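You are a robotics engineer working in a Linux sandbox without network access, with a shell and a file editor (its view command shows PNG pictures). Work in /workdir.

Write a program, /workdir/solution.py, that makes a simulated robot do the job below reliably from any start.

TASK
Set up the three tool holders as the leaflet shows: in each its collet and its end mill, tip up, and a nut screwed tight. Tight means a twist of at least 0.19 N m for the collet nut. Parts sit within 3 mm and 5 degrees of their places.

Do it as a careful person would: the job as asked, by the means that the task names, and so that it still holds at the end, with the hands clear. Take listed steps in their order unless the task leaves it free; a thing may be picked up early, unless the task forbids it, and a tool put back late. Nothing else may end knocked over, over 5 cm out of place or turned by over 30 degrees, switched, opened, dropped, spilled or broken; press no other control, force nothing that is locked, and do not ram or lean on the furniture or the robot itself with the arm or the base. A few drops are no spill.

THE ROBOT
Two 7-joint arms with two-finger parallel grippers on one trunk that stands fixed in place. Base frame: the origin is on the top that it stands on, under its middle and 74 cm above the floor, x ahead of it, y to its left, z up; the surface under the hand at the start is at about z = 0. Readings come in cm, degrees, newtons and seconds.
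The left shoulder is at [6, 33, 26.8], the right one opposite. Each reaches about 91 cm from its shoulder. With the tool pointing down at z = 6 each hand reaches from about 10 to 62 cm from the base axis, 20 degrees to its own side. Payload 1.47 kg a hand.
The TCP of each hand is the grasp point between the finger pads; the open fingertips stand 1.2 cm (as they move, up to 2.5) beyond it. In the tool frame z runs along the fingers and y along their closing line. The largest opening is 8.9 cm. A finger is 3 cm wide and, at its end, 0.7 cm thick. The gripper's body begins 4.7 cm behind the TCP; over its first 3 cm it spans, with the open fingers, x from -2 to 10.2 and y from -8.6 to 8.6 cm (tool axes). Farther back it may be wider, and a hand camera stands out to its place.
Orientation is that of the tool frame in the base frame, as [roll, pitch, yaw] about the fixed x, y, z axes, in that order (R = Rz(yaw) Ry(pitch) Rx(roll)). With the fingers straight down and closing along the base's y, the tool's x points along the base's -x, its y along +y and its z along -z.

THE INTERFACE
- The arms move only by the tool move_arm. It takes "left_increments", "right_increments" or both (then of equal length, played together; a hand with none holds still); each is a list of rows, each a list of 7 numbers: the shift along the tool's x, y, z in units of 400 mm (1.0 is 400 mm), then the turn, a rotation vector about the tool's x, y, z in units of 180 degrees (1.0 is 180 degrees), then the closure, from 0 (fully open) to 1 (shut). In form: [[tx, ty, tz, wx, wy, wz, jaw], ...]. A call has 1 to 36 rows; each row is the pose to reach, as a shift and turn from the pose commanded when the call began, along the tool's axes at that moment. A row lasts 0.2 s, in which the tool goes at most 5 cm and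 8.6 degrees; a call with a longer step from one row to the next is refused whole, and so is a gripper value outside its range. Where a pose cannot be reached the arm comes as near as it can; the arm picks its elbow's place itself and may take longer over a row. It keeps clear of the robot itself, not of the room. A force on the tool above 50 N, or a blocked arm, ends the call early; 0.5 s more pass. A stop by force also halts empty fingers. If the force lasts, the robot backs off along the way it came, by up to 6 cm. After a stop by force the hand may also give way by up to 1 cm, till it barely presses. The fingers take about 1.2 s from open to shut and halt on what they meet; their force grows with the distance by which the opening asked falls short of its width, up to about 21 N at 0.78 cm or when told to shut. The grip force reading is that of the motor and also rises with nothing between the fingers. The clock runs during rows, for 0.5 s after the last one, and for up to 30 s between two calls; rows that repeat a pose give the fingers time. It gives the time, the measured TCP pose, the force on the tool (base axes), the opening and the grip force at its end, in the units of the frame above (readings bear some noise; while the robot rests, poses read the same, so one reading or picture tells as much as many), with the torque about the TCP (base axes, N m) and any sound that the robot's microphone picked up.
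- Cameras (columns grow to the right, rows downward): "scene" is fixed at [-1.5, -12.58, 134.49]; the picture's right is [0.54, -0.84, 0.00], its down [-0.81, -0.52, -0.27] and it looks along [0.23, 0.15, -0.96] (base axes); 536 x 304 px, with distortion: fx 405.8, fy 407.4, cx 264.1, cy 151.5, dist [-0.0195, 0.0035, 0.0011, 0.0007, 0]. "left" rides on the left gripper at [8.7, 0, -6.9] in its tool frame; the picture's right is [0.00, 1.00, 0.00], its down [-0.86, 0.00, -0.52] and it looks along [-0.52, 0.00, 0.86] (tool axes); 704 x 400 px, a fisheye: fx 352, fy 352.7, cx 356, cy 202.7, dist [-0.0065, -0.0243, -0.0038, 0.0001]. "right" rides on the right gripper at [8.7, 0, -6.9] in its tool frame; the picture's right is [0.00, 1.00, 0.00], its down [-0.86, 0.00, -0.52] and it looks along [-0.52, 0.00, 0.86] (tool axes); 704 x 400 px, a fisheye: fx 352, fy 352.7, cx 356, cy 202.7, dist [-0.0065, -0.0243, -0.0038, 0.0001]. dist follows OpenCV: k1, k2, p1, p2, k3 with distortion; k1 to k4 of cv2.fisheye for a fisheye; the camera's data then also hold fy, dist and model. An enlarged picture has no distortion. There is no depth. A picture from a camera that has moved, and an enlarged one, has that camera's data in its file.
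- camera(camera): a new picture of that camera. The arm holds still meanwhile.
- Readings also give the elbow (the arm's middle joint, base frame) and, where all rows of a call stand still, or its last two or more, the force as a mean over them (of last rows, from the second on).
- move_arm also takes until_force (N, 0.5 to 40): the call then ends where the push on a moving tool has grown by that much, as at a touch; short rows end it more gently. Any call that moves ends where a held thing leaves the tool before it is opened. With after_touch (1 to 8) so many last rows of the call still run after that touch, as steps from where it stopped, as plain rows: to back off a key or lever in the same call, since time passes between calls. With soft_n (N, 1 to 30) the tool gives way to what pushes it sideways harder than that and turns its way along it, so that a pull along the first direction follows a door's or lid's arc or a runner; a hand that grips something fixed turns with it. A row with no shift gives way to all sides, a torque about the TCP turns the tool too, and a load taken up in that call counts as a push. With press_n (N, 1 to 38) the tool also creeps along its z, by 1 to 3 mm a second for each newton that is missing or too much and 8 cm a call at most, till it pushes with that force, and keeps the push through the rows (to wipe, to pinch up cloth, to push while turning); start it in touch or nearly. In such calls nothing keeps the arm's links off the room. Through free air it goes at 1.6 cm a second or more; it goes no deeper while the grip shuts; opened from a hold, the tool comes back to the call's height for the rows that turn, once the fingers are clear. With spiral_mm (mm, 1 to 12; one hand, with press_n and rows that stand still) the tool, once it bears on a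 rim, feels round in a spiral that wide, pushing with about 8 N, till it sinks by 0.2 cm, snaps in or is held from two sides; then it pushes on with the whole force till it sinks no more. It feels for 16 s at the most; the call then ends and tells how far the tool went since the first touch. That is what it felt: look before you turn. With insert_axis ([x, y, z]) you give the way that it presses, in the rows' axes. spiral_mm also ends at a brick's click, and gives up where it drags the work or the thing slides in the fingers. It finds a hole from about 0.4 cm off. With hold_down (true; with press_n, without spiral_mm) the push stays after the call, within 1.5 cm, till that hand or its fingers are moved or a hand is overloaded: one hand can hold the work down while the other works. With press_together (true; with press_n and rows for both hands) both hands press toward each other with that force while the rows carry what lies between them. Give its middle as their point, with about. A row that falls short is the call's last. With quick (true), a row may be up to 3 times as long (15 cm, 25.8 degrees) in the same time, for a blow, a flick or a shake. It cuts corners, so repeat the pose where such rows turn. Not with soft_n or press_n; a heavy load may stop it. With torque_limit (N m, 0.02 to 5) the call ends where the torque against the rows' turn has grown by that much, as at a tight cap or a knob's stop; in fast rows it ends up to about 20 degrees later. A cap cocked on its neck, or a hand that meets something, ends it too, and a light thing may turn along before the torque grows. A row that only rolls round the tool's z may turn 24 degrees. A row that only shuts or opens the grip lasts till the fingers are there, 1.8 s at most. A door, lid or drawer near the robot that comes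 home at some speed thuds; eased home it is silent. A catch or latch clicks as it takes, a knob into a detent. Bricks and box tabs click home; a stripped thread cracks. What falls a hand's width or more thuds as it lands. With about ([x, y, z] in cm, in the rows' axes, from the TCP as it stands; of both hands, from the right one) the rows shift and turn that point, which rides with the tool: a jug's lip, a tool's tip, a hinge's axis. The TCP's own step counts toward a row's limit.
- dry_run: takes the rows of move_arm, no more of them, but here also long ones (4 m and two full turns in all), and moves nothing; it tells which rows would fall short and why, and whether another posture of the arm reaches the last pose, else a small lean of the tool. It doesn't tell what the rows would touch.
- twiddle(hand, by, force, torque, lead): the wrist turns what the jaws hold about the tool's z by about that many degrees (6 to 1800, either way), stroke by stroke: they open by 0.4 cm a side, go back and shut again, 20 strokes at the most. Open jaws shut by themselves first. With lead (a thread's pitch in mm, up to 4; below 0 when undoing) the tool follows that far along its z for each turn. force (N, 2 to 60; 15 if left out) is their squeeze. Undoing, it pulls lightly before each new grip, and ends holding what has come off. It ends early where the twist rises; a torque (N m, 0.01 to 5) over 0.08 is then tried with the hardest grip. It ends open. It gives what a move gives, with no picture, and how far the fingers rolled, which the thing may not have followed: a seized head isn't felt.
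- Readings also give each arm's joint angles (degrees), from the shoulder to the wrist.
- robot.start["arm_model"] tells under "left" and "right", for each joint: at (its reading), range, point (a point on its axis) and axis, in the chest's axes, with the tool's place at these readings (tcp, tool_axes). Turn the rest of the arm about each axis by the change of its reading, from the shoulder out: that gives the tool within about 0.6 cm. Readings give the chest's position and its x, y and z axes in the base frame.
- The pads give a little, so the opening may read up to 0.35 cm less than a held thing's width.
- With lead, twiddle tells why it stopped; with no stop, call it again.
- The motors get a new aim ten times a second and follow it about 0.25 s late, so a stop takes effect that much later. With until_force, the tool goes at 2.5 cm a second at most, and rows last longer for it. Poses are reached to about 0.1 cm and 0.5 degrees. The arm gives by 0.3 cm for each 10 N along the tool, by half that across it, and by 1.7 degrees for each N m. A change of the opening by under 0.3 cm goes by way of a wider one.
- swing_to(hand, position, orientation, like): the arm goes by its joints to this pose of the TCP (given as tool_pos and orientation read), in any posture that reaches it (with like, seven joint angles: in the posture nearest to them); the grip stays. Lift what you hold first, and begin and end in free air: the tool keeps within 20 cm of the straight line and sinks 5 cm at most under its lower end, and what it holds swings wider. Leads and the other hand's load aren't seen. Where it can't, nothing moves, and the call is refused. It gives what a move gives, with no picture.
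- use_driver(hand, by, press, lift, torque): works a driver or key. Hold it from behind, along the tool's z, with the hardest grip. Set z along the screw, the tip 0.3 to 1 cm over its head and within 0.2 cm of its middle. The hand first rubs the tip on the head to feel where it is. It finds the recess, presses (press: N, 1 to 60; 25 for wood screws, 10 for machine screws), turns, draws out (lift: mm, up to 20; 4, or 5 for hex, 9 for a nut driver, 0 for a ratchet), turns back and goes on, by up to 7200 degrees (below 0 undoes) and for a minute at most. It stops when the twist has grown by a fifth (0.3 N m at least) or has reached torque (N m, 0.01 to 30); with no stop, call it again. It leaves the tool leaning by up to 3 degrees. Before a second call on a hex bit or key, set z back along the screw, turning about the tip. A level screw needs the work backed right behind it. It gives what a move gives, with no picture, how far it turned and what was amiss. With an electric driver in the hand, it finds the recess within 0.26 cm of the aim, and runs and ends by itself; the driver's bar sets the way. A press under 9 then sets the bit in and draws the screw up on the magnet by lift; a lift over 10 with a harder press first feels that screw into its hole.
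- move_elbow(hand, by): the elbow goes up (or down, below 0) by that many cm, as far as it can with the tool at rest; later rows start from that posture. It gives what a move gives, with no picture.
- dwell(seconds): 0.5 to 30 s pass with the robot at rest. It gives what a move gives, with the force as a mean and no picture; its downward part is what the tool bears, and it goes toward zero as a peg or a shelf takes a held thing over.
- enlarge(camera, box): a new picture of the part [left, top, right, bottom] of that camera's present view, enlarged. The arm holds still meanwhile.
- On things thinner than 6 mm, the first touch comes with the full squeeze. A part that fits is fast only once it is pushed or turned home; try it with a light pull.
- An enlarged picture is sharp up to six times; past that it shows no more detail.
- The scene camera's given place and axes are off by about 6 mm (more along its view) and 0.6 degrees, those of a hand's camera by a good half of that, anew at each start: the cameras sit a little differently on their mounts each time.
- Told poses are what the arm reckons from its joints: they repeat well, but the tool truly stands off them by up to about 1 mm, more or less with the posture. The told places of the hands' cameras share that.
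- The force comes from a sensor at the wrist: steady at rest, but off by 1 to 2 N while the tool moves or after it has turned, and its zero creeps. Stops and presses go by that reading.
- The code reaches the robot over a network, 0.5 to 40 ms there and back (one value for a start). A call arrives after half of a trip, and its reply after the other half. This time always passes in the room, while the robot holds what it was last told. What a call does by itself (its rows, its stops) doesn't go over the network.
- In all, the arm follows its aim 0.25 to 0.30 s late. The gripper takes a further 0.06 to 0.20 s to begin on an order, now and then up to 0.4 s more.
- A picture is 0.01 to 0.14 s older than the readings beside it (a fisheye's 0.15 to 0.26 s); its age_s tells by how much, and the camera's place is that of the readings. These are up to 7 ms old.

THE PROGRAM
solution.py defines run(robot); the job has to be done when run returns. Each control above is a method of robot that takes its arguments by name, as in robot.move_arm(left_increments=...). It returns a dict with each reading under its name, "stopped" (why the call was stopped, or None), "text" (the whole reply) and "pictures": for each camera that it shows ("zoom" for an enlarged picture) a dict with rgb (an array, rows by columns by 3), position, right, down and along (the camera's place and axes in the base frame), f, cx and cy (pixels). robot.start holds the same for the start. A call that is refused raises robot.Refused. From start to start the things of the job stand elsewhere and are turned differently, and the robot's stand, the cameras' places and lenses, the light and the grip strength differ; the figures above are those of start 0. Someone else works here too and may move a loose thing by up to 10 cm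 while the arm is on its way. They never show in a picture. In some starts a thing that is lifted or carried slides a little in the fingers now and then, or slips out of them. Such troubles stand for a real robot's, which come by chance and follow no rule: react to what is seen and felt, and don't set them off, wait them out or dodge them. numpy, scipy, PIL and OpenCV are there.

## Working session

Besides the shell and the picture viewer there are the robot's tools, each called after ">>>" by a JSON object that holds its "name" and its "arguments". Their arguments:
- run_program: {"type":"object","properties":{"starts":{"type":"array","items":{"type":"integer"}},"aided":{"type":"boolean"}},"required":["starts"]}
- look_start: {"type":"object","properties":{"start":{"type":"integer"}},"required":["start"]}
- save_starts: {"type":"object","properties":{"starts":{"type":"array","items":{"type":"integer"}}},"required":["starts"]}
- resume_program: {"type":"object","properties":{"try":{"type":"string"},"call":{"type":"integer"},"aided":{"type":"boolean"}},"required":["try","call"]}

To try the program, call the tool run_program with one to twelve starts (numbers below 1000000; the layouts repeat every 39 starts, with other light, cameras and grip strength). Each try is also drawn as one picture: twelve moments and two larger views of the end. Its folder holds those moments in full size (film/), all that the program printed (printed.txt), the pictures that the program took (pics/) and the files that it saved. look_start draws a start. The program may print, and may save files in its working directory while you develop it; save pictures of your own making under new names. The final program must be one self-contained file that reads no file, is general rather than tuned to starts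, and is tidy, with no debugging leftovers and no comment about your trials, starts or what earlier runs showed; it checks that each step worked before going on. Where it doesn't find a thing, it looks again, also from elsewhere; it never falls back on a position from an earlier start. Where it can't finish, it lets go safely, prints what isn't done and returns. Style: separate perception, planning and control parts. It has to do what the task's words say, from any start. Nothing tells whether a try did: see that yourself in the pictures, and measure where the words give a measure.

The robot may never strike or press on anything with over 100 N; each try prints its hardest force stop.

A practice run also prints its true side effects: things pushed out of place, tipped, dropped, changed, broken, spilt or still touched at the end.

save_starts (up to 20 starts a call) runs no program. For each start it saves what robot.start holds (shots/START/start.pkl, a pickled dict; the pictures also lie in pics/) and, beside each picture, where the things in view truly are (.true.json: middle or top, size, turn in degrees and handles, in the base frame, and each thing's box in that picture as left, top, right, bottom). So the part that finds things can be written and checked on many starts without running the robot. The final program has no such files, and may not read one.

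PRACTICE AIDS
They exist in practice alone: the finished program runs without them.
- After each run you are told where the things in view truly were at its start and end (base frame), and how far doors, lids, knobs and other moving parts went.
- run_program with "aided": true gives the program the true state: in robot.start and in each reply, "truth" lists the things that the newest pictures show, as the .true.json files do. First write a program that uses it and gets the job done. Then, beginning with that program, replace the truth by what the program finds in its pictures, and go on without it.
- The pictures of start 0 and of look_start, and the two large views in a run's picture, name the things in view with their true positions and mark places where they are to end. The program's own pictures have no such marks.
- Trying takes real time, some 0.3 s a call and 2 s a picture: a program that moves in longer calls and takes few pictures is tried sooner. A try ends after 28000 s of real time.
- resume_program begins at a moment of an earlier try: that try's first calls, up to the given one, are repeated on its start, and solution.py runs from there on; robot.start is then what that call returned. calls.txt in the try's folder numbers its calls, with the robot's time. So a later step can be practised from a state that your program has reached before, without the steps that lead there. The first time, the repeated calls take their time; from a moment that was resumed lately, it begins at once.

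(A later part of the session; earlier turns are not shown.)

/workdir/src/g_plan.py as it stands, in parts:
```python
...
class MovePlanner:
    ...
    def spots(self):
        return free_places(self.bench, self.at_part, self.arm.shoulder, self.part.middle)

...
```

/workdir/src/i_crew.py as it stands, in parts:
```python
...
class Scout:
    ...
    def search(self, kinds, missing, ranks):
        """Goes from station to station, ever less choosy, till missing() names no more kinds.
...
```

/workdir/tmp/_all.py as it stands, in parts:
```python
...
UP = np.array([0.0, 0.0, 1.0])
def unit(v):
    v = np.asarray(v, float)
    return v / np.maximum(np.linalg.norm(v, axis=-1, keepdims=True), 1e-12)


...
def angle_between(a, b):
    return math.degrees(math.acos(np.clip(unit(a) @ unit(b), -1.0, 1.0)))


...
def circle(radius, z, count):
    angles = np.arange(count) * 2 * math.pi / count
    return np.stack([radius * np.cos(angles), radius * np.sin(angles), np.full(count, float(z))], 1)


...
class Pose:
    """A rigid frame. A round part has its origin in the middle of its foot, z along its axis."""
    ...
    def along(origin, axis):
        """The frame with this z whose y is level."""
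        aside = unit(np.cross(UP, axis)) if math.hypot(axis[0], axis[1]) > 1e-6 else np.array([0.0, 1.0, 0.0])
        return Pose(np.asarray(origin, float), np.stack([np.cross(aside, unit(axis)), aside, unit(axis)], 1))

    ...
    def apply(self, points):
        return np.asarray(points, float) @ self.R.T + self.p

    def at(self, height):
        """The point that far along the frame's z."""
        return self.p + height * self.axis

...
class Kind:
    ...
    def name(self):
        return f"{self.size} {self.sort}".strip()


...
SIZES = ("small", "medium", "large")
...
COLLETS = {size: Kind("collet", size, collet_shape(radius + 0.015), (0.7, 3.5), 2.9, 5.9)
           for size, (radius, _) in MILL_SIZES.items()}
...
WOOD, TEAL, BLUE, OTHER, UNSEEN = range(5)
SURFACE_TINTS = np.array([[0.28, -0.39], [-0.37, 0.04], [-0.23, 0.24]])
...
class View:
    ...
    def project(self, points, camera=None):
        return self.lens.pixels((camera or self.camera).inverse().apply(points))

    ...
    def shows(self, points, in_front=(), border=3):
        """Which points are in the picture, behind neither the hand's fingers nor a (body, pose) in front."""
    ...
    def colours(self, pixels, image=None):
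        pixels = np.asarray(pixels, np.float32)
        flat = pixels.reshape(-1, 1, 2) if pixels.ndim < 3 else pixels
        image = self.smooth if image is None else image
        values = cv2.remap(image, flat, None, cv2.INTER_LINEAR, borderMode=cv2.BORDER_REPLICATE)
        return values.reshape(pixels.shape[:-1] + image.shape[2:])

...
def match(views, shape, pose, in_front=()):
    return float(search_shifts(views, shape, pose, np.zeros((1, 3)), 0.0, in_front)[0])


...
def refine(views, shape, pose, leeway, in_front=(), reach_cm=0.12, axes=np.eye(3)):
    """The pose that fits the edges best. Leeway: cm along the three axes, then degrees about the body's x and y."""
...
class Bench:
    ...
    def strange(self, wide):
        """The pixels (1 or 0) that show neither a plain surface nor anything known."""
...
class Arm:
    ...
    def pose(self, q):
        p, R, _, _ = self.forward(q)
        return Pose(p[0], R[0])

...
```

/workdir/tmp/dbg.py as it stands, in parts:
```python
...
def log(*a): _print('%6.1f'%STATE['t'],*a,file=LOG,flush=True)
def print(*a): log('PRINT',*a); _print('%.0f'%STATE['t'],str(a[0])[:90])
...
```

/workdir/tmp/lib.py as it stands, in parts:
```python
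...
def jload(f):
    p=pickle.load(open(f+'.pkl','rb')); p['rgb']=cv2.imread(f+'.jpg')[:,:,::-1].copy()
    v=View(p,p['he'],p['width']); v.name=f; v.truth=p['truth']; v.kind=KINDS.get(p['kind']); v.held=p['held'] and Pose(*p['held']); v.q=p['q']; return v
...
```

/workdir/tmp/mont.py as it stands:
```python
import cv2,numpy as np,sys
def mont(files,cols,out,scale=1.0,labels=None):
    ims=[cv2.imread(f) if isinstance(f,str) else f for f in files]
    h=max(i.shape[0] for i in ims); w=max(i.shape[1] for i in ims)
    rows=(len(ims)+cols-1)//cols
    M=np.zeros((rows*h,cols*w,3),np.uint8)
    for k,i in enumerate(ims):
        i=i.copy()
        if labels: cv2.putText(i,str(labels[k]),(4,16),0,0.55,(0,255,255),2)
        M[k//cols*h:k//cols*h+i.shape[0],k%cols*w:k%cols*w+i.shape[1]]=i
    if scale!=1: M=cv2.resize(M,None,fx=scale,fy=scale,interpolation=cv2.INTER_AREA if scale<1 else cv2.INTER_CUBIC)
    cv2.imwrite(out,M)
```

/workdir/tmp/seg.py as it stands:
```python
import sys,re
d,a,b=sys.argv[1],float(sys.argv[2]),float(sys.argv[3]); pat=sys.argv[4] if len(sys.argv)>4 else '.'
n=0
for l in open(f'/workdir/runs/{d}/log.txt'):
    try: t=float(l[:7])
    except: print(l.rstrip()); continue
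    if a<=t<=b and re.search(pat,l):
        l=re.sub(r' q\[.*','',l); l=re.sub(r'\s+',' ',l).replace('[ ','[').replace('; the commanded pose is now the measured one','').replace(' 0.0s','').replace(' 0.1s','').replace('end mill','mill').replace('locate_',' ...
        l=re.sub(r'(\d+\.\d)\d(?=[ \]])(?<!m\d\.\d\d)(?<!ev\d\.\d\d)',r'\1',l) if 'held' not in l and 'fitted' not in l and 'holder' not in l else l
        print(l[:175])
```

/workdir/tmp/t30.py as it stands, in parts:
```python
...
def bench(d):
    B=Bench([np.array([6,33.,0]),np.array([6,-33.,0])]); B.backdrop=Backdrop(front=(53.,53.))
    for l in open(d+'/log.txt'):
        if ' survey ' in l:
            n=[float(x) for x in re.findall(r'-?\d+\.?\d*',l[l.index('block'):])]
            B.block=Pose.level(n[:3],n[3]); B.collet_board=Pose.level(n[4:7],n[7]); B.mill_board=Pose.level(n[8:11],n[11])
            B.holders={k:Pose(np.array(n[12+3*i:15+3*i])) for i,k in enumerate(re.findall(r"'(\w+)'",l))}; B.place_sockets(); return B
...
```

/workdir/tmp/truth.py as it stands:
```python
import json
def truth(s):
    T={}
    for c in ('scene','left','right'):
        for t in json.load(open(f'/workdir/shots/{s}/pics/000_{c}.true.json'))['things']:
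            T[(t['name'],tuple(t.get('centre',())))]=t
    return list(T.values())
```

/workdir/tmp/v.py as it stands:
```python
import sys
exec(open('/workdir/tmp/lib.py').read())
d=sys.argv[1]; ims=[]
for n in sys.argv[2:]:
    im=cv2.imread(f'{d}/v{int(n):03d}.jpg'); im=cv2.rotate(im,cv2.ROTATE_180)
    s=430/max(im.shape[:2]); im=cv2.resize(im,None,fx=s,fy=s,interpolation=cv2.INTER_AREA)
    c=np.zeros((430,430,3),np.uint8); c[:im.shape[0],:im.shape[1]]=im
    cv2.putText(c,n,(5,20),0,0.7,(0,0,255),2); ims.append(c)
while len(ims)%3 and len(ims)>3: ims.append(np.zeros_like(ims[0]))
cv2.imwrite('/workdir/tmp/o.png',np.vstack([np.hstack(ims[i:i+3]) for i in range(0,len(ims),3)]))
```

```bash
cd /workdir; python tmp/seg.py 023_start22 100 420 '^(?!.*review)' | cut -c1-200 | head -40; echo; for s in 12 13 20; do python tmp/seg.py 023_start$s 100 420 'plan.*t90|held.*ax\[ ?-?(0\.[5-9]|1)|let_go|feel' | head -12; done
```

```text
 100.7 recognise v026 9.3s nut [36.7 -6.9 9.2] t84.9 m0.32 | true medium mill d=[7.8 12.5 4.2] t0 ev0.23 spot[38. -4.9 8.4 ] x2 
 118.3 recognise v030 8.7s large collet [35.3 -1.9 8.8] t73.6 m0.24 | true medium mill d=[6.4 17.6 3.8] t0 ev0.23 spot[37.3 -2.4 8.4 ] x2 
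 138.3 recognise v034 8.8s large collet [39.3 10.5 8.9 ] t90.0 m0.16 | true large collet d=[4.6 -12.6 6. ] t0 ev0.21 spot[36.7 10.8 8.4 ] x2 
 153.6 recognise v038 9.1s large collet [34.5 4. 8.9 ] t90.0 m0.20 | true large collet d=[-0.1 -19.2 6. ] t0 ev0.18 spot[33.0 5.9 8.4 ] x2 
 167.7 recognise v040 1.2s large collet [34.7 23.1 2.8] t0.0 m0.80 | true large collet d=[0.0 -0.0 -0.0] t0 ev1.12 spot[35.2 24. 2. ] x1 
 167.7 recognise v041 1.1s medium collet [43.4 24.5 2.0] t0.0 m0.80 | true medium collet d=[0.0 0.0 -0.0] t0 ev1.07 spot[44. 25.2 2. ] x1 
 167.7 recognise v042 2.0s small collet [12.0 20.2 2.0] t0.0 m0.65 | true small collet d=[0.0 -0.1 -0.0] t0 ev0.89 spot[11.2 21. 2. ] x1 
 167.7 recognise v043 1.8s small collet [34.3 8.9 9.6] t171.9 m0.08 | true large collet d=[-0.3 -14.2 6.7] t0 ev0.29 spot[35.1 9.8 8.4 ] x1 
 167.7 recognise v044 1.5s nut [37.2 15.4 8.5] t176.6 m0.09 | true large collet d=[2.5 -7.7 5.6] t0 ev0.33 spot[36.7 15.0 8.4 ] x1 
 167.7 recognise v045 1.9s nut [39. 10.8 8.5] t0.0 m0.12 | true large collet d=[4.3 -12.3 5.6] t0 ev0.27 spot[39.0 10.8 8.4 ] x1 
 187.4 recognise v049 11.0s small collet [12.0 20.3 2.0] t180.0 m0.51 | true small collet d=[0.0 -0.0 -0.0] t0 ev0.79 spot[11.2 21. 2. ] x2 
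 206.7 recognise v053 5.8s nut [38.9 15.9 8.3] t98.0 m0.31 | true large collet d=[4.2 -7.2 5.4] t0 ev0.31 spot[36.7 15.0 8.4 ] x2 
 219.4 recognise v057 6.1s nut [40.0 11.1 8.3] t79.0 m0.26 | true large collet d=[5.3 -12.0 5.4] t0 ev0.27 spot[39.0 10.8 8.4 ] x2 
 231.0 recognise v059 1.1s nut [16.8 39.6 1.7] t10.9 m0.85 | true collet nut d=[0.1 -0.2 0.1] t11 ev1.33 spot[17. 39.5 2. ] x1 
 231.0 recognise v060 1.4s nut [16.0 29.6 1.7] t12.7 m0.84 | true collet nut d=[0.1 -0.1 0.1] t12 ev1.23 spot[15.7 29.7 2. ] x1 
 231.0 recognise v061 0.8s nut [30.6 42.6 1.1] t0.0 m0.88 | true collet nut d=[-0.0 -0.0 0.0] t0 ev1.38 spot[30.7 41.7 2. ] x1 
 231.0 recognise v062 1.9s large collet [48.2 37.4 2.0] t165.7 m0.20 | true medium collet d=[4.8 12.9 -0.0] t0 ev0.42 spot[47.5 36.2 2. ] x1 
 244.5 loose v065 0.2s small mill [21.8 -16.3 4.5] t0.0 m0.77 | true small mill d=[-0.0 0.1 -0.0] t0 
 244.5 has_mill v065 True -0.0 
 244.5 recognise v066 2.0s nut [35.3 0.0 8.7] t175.6 m0.05 | true medium mill d=[6.4 19.5 3.7] t0 ev0.22 spot[37.8 -1.4 8.4 ] x1 
 244.5 recognise v067 2.0s small collet [33.8 7.5 9.4] t169.9 m0.09 | true large collet d=[-0.8 -15.6 6.5] t0 ev0.30 spot[34.3 8.8 8.4 ] x1 
 244.5 recognise v068 2.4s large collet [38.6 10.2 9.7] t11.6 m0.09 | true large collet d=[3.9 -12.9 6.8] t0 ev0.37 spot[39.4 10.0 8.4 ] x1 
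 255.0 loose v070 0.3s medium mill [28.8 -19.3 4.9] t0.0 m0.74 | true medium mill d=[-0.0 0.1 -0.0] t0 
 255.0 has_mill v070 True -0.1 
 255.0 loose v071 large mill [35.8 -22.3 5.4 ] t0.0 m0.70 | true large mill d=[-0.0 0.1 -0. ] t0 
 255.0 has_mill v071 True -0.1 
 255.0 recognise v072 2.5s small collet [35.8 -6.8 9.4] t180.0 m0.15 | true medium mill d=[6.9 12.6 4.4] t0 ev0.39 spot[37.2 -5.4 8.4 ] x1 
 255.0 recognise v073 3.3s small collet [47.4 -24.0 2.1] t160.4 m0.12 | true large mill d=[11.5 -1.5 -3.2] t0 ev0.40 spot[46.5 -24.2 2. ] x1 
 255.0 fit small collet small 
 255.0 plan v073 19.1s left small collet [12.0 20.3 2.0] t180.0 m0.51 | true small collet d=[0.0 -0.0 -0.0] t0 ->[17.0 53.4 1.5 ] t90 gt-135 fr-2.0 o4.6 c2.8+1.0+1.8 
 291.2 TRUTH small collet now [4. 23.2 2.1] t 0 before [array([12. , 20.4, 2.1])] 
 291.2 loose v074 0.3s small collet [11.1 20.5 2.0] t180.0 m0.04 | true small collet d=[7.1 -2.6 -0.0] t0 
 291.2 PRINT small collet: it is not seen where it was 
 291.2 put_back left w4.5 
 291.2 let_go foot None F[0.1 0.1 0.2] 
 294.8 inspect small collet 
 299.4 holder v076 [27.71 11.6 7.37] moved [0.02 0. -0.03] m0.90 
 299.4 fitted v076 6.8s small collet none | true large collet d=[-6.99 -11.6 10.47] t0 
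 309.2 recognise v078 2.5s small collet [33.6 8. 9.6] t166.0 m0.08 | true large collet d=[-1.0 -15.2 6.7] t0 ev0.27 spot[35.1 10.0 8.4 ] x1 
 320.3 recognise v082 9.7s large collet [36.0 8.2 8.0] t74.2 m0.20 | true large collet d=[1.3 -14.9 5.1] t0 ev0.19 spot[35.1 10.0 8.4 ] x2 

 154.8 let_go foot [18.4 0.9 11.3] F[0.1 0.1 -1.9] 
 157.9 plan v044 5.1s left medium collet [49.1 23.4 1.5] t90.0 m0.57 | true medium collet d=[-0.0 -0.1 0.0] t90 gt75 fr2.2 o4.6 c3.5+1.4+1.7 
 177.6 let_go foot [47.1 23.3 1.4] F[-0.2 -0.1 -0.2] 
 214.5 plan v058 11.7s left medium collet [47.8 12.7 1.5] t90.0 m0.55 | true medium collet d=[-0.0 -0.0 0.0] t90 gt75 fr2.2 o4.6 c3.5+1.3+1.9 
 255.3 held v062 [3.77 0.02 2.76] ax[-0.97 -0. -0.26] m0.67 change [-0.02 0.02 -0.01] | true medium collet d=[-0.01 -0.05 0.07] t0 
 258.0 held v064 [3.77 0.02 2.76] ax[-0.97 -0. -0.26] m0.68 change [-0. 0. 0.] | true medium collet d=[-0.02 -0.08 -0.01] t0 
 261.7 let_go foot [29.3 7.1 11.4] F[0. -0.1 -1.5] 
 291.4 let_go foot [34.6 -4.1 11.3] F[-0.3 -0.1 -1.1] 
 162.8 let_go foot [29.1 -0.2 11.2] F[0.1 0.3 -1.3] 
 165.9 plan v045 5.6s left medium collet [48.8 17. 1.4] t90.0 m0.57 | true medium collet d=[0.0 0. -0.0] t90 gt75 fr1.7 o4.6 c3.8+1.6+2.0 
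 196.3 let_go foot [44.1 2.3 13.3] F[-1. -0.2 -2.6] 
 281.2 plan v071 11.7s left medium collet [53.8 5.7 1.5 ] t90.0 m0.59 | true medium collet d=[0.0 0.0 -0. ] t90 ->[50. 4.9 1.5 ] t90 gtEND fr2.0 o5.7 c2.2+1.4+1.0 
 335.2 let_go foot [50.1 4.9 1.5 ] F[-0.1 0.1 0.1] 
 338.6 plan v074 10.7s left medium collet [50.1 6.9 1.5 ] t90.0 m0.42 | true medium collet d=[0.0 -0.0 0. ] t90 gt75 fr2.2 o4.6 c3.5+1.1+2.0 
 370.8 held v078 [3.79 0.01 2.75] ax[-0.97 0. -0.26] m0.67 change [-0.01 0.01 -0.02] | true medium collet d=[0.1 0.01 -0.07] t0 
 373.7 held v080 0.2s [3.79 0.02 2.75] ax[-0.97 -0. -0.26] m0.71 change [0. 0. -0.] | true medium collet d=[0.13 0.07 -0.08] t0 
 377.6 let_go foot [38. -9.1 11.3] F[-0.3 0.2 -1.4] 
 416.3 let_go foot [28.3 -17.1 11.2] F[0. -0.1 -1.2] 
 180.9 let_go foot [28.5 12.5 11.2] F[0.1 -0.3 -1.6] 
 200.3 let_go foot [17.6 0.4 -0. ] F[0.1 0.2 0. ] 
 249.2 let_go foot [38.8 5.3 11.3 ] F[0. -0.1 -1.7] 
 252.3 plan v068 9.0s left large collet [34.6 42.4 1.4] t90.0 m0.47 | true large collet d=[0.0 -0.0 -0.0] t90 gt-75 fr2.2 o4.6 c3.5+1.0+2.1 
 284.9 held v072 [-3.78 -0.01 2.86] ax[0.96 0.01 -0.26] m0.77 change [0.01 -0.01 0.08] | true large collet d=[0.14 0.01 0.05] t0 
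 287.7 held v074 [-3.78 -0.01 2.85] ax[0.96 0.01 -0.26] m0.80 change [0. -0. -0.] | true large collet d=[0.07 -0.08 0.01] t0 
 291.5 let_go foot [30.8 -4.2 11.3] F[0.2 0. -1. ] 
```

```bash
cd /workdir && python tmp/seg.py 023_start22 290 900 'review' | awk '{printf "%s ", $0}' | cut -c1-1500; cat > tmp/t32.py <<'EOF'
import sys; args=sys.argv[1:]
exec(open('/workdir/tmp/t30.py').read().split("if __name__")[0])
d='/workdir/runs/'+args[0]; B=bench(d); ims=[]
for n in args[1:]:
    v=jload(f'{d}/v{int(n):03d}'); im=v.rgb[:,:,::-1].astype(np.uint8).copy(); st=B.strange(v)
    lab=np.array([[60,140,200],[120,120,0],[200,80,0],[0,0,0]],np.uint8)[v.surfaces]; lab[st>0]=255
    for s in B.spots(v,st): cv2.circle(lab,tuple(int(x) for x in v.project(s.point)),8,(0,0,255),2)
    ims.append(np.hstack([cv2.rotate(im,cv2.ROTATE_180),cv2.rotate(lab,cv2.ROTATE_180)]))
cv2.imwrite('/workdir/tmp/o.png',np.vstack(ims))
EOF
python tmp/v.py runs/023_start22 42 47 49 && cp tmp/o.png tmp/o1.png; python tmp/t32.py 023_start22 39 75 77
```

```text
 293.7 review left [13. 19. 18.] v075   308.1 review left [30. 15. 30.] v077   335.4 review left [30. 29. 30.] v083   341.6 review left [30. 1. 30.] v085   448.1 review left [30. 43. 30.] v107   452.2 review right [30. -1. 30.] v108   478.6 review right [30. -15. 30.] v115   521.5 review right [30. -29. 30.] v126   524.6 review right [30. -43. 30.] v127   528.2 review left [18. 23. 30.] v128   554.8 review left [18. 11. 30.] v134   664.0 review left [18. -1. 30.] v160   718.9 review left [43. 15. 30.] v172   722.5 review left [43. 29. 30.] v173   725.8 review left [43. 1. 30.] v174   729.3 review left [43. 43. 30.] v175   760.3 review right [18. 1. 30.] v181   802.1 review right [18. -11. 30.] v190   828.1 review right [43. -1. 30.] v198   833.6 review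 right [18. -23. 30.] v199   837.9 review right [43. -15. 30.] v200   841.4 review right [43. -29. 30.] v201   844.2 review right [43. -43. 30.] v202   882.6 review left [24. 23. 30.] v214  
```

View /workdir/tmp/o.png

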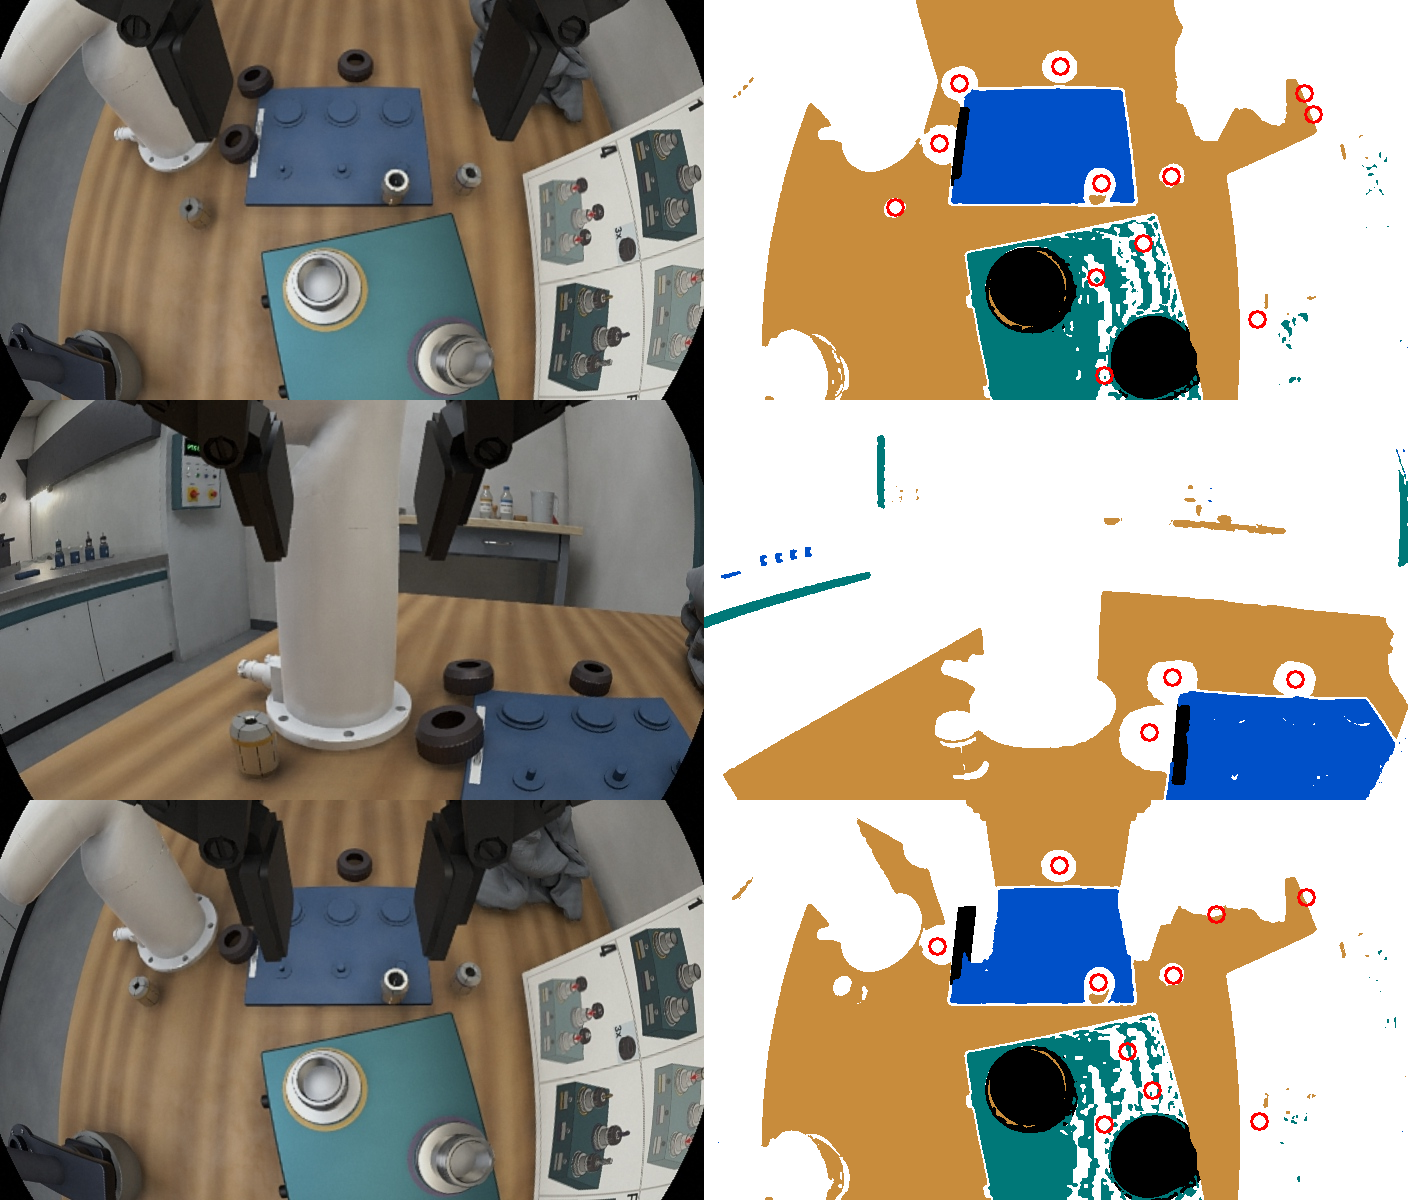

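View /workdir/tmp/o1.png

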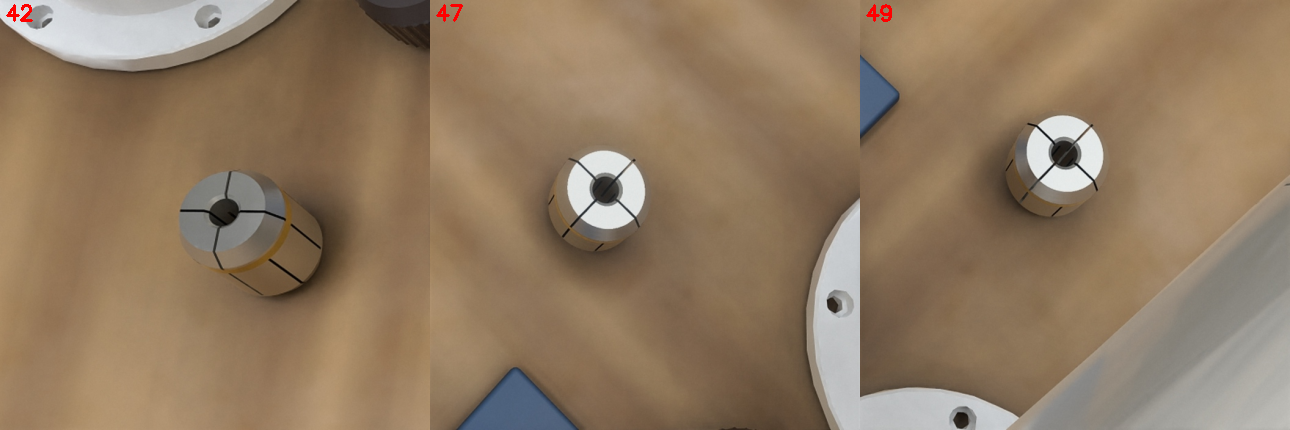

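```bash
cd /workdir && cat > tmp/t33.py <<'EOF'
exec(open('/workdir/tmp/lib.py').read())
import re
def band_contrast(view,pose):
    ring=circle(1.51,0,90); normals=unit(ring)@pose.R.T
    pts=[pose.apply(ring+z*UP) for z in (3.22,2.7)]
    seen=((unit(view.camera.p-pts[0])*normals).sum(1)>0.17)&view.shows(pts[0])&view.shows(pts[1])
    if seen.sum()<6: return 0.
    a,b=(np.log(view.colours(view.project(p[seen]))+10) for p in pts); d=a-b
    return float(np.median(np.linalg.norm(d-0.7*d.mean(1,keepdims=True),axis=1)))
rows=[]
for f in sorted(glob.glob('/workdir/runs/02[123]_*/log.txt')):
    d=os.path.dirname(f)
    for l in open(f):
        m=re.search(r'(recognise|locate_loose) v(\d+) \S+ (\w+) collet \[(.*?)\] t([\d.]+) m([\d.]+) \| true (\w+) collet d=\[(.*?)\] t(\d+)',l)
        if not m or np.linalg.norm(np.array(m[8].split(),float))>.35: continue
        tt=int(m[9])
        if 8<tt<172: continue
        v=jload(f'{d}/v{int(m[2]):03d}'); mid=np.array(m[4].split(),float); ax=UP*(1 if tt<90 else -1); k=COLLETS[m[7]]
        p=refine([v],k.shape,Pose.along(mid-ax*2.05,ax),(.2,.2,.1,4,4)); r=Pose.along(p.at(4.1),-p.axis)
        ang=angle_between(v.camera.p-mid,UP)
        rows.append((m[7],tt,ang,band_contrast(v,p),band_contrast(v,r),match([v],k.shape,p)-match([v],k.shape,r),v.name[-16:]))
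for z in SIZES:
    R=[r for r in rows if r[0]==z]; print(z,len(R),'true',np.percentile([r[3] for r in R],[0,5,50]),'false',np.percentile([r[4] for r in R],[50,95,100]))
    for r in sorted(R,key=lambda r:r[3]-r[4])[:6]: print('   t%d ang%.0f %.3f %.3f dm%.2f %s'%r[1:])
    print('  match-diff low',np.sort([r[5] for r in R])[:6])
v=jload('/workdir/runs/023_start22/v039'); logs=np.log(v.smooth+4); t=logs[...,[0,2]]-logs[...,1:2]
w=np.median(t[v.surfaces==WOOD],0); t=t-w+SURFACE_TINTS[WOOD]
for x in range(270,480,20): print((t[400-310,704-x]),end='')
EOF
python tmp/t33.py
```

```text
small 83 true [0.   0.25 0.48] false [0.02 0.04 0.09]
   t0 ang6 0.000 0.000 dm-0.01 022_start23/v036
   t0 ang12 0.000 0.000 dm0.06 022_start23/v043
   t0 ang13 0.161 0.054 dm0.01 022_start22/v057
   t0 ang14 0.171 0.048 dm0.01 023_start22/v049
   t0 ang15 0.237 0.031 dm0.07 022_start23/v049
   t0 ang20 0.358 0.032 dm0.12 /021_start3/v033
  match-diff low [-0.01  0.01  0.01  0.05  0.06  0.07]
medium 87 true [0.01 0.09 0.27] false [0.02 0.04 0.05]
   t5 ang16 0.020 0.027 dm-0.02 022_start17/v058
   t5 ang25 0.018 0.019 dm-0.04 022_start17/v060
   t0 ang30 0.014 0.010 dm0.18 /021_start3/v054
   t180 ang34 0.062 0.047 dm0.01 /021_start6/v076
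   t180 ang34 0.057 0.038 dm-0.00 /021_start6/v070
   t5 ang19 0.156 0.033 dm0.14 021_start10/v281
  match-diff low [-0.04 -0.02 -0.    0.01  0.01  0.04]
large 83 true [0.   0.03 0.21] false [0.02 0.03 0.09]
   t5 ang15 0.016 0.016 dm-0.03 /021_start8/v109
   t5 ang25 0.014 0.014 dm-0.08 /021_start8/v111
   t0 ang11 0.000 0.000 dm0.07 021_start10/v063
   t0 ang4 0.000 0.000 dm0.01 021_start11/v065
   t5 ang17 0.014 0.012 dm-0.05 /021_start8/v024
   t0 ang26 0.194 0.086 dm0.20 /021_start6/v079
  match-diff low [-0.08 -0.05 -0.03  0.01  0.05  0.06]
[ 0.04 -0.16][ 0.13 -0.35][ 0.05 -0.09][ 0.08 -0.13][ 0.08 -0.12][-0.38 -0.05][-0.38 -0.05][-0.37 -0.05][-0.39 -0.06][-0.36 -0.06][-0.36 -0.04]
```

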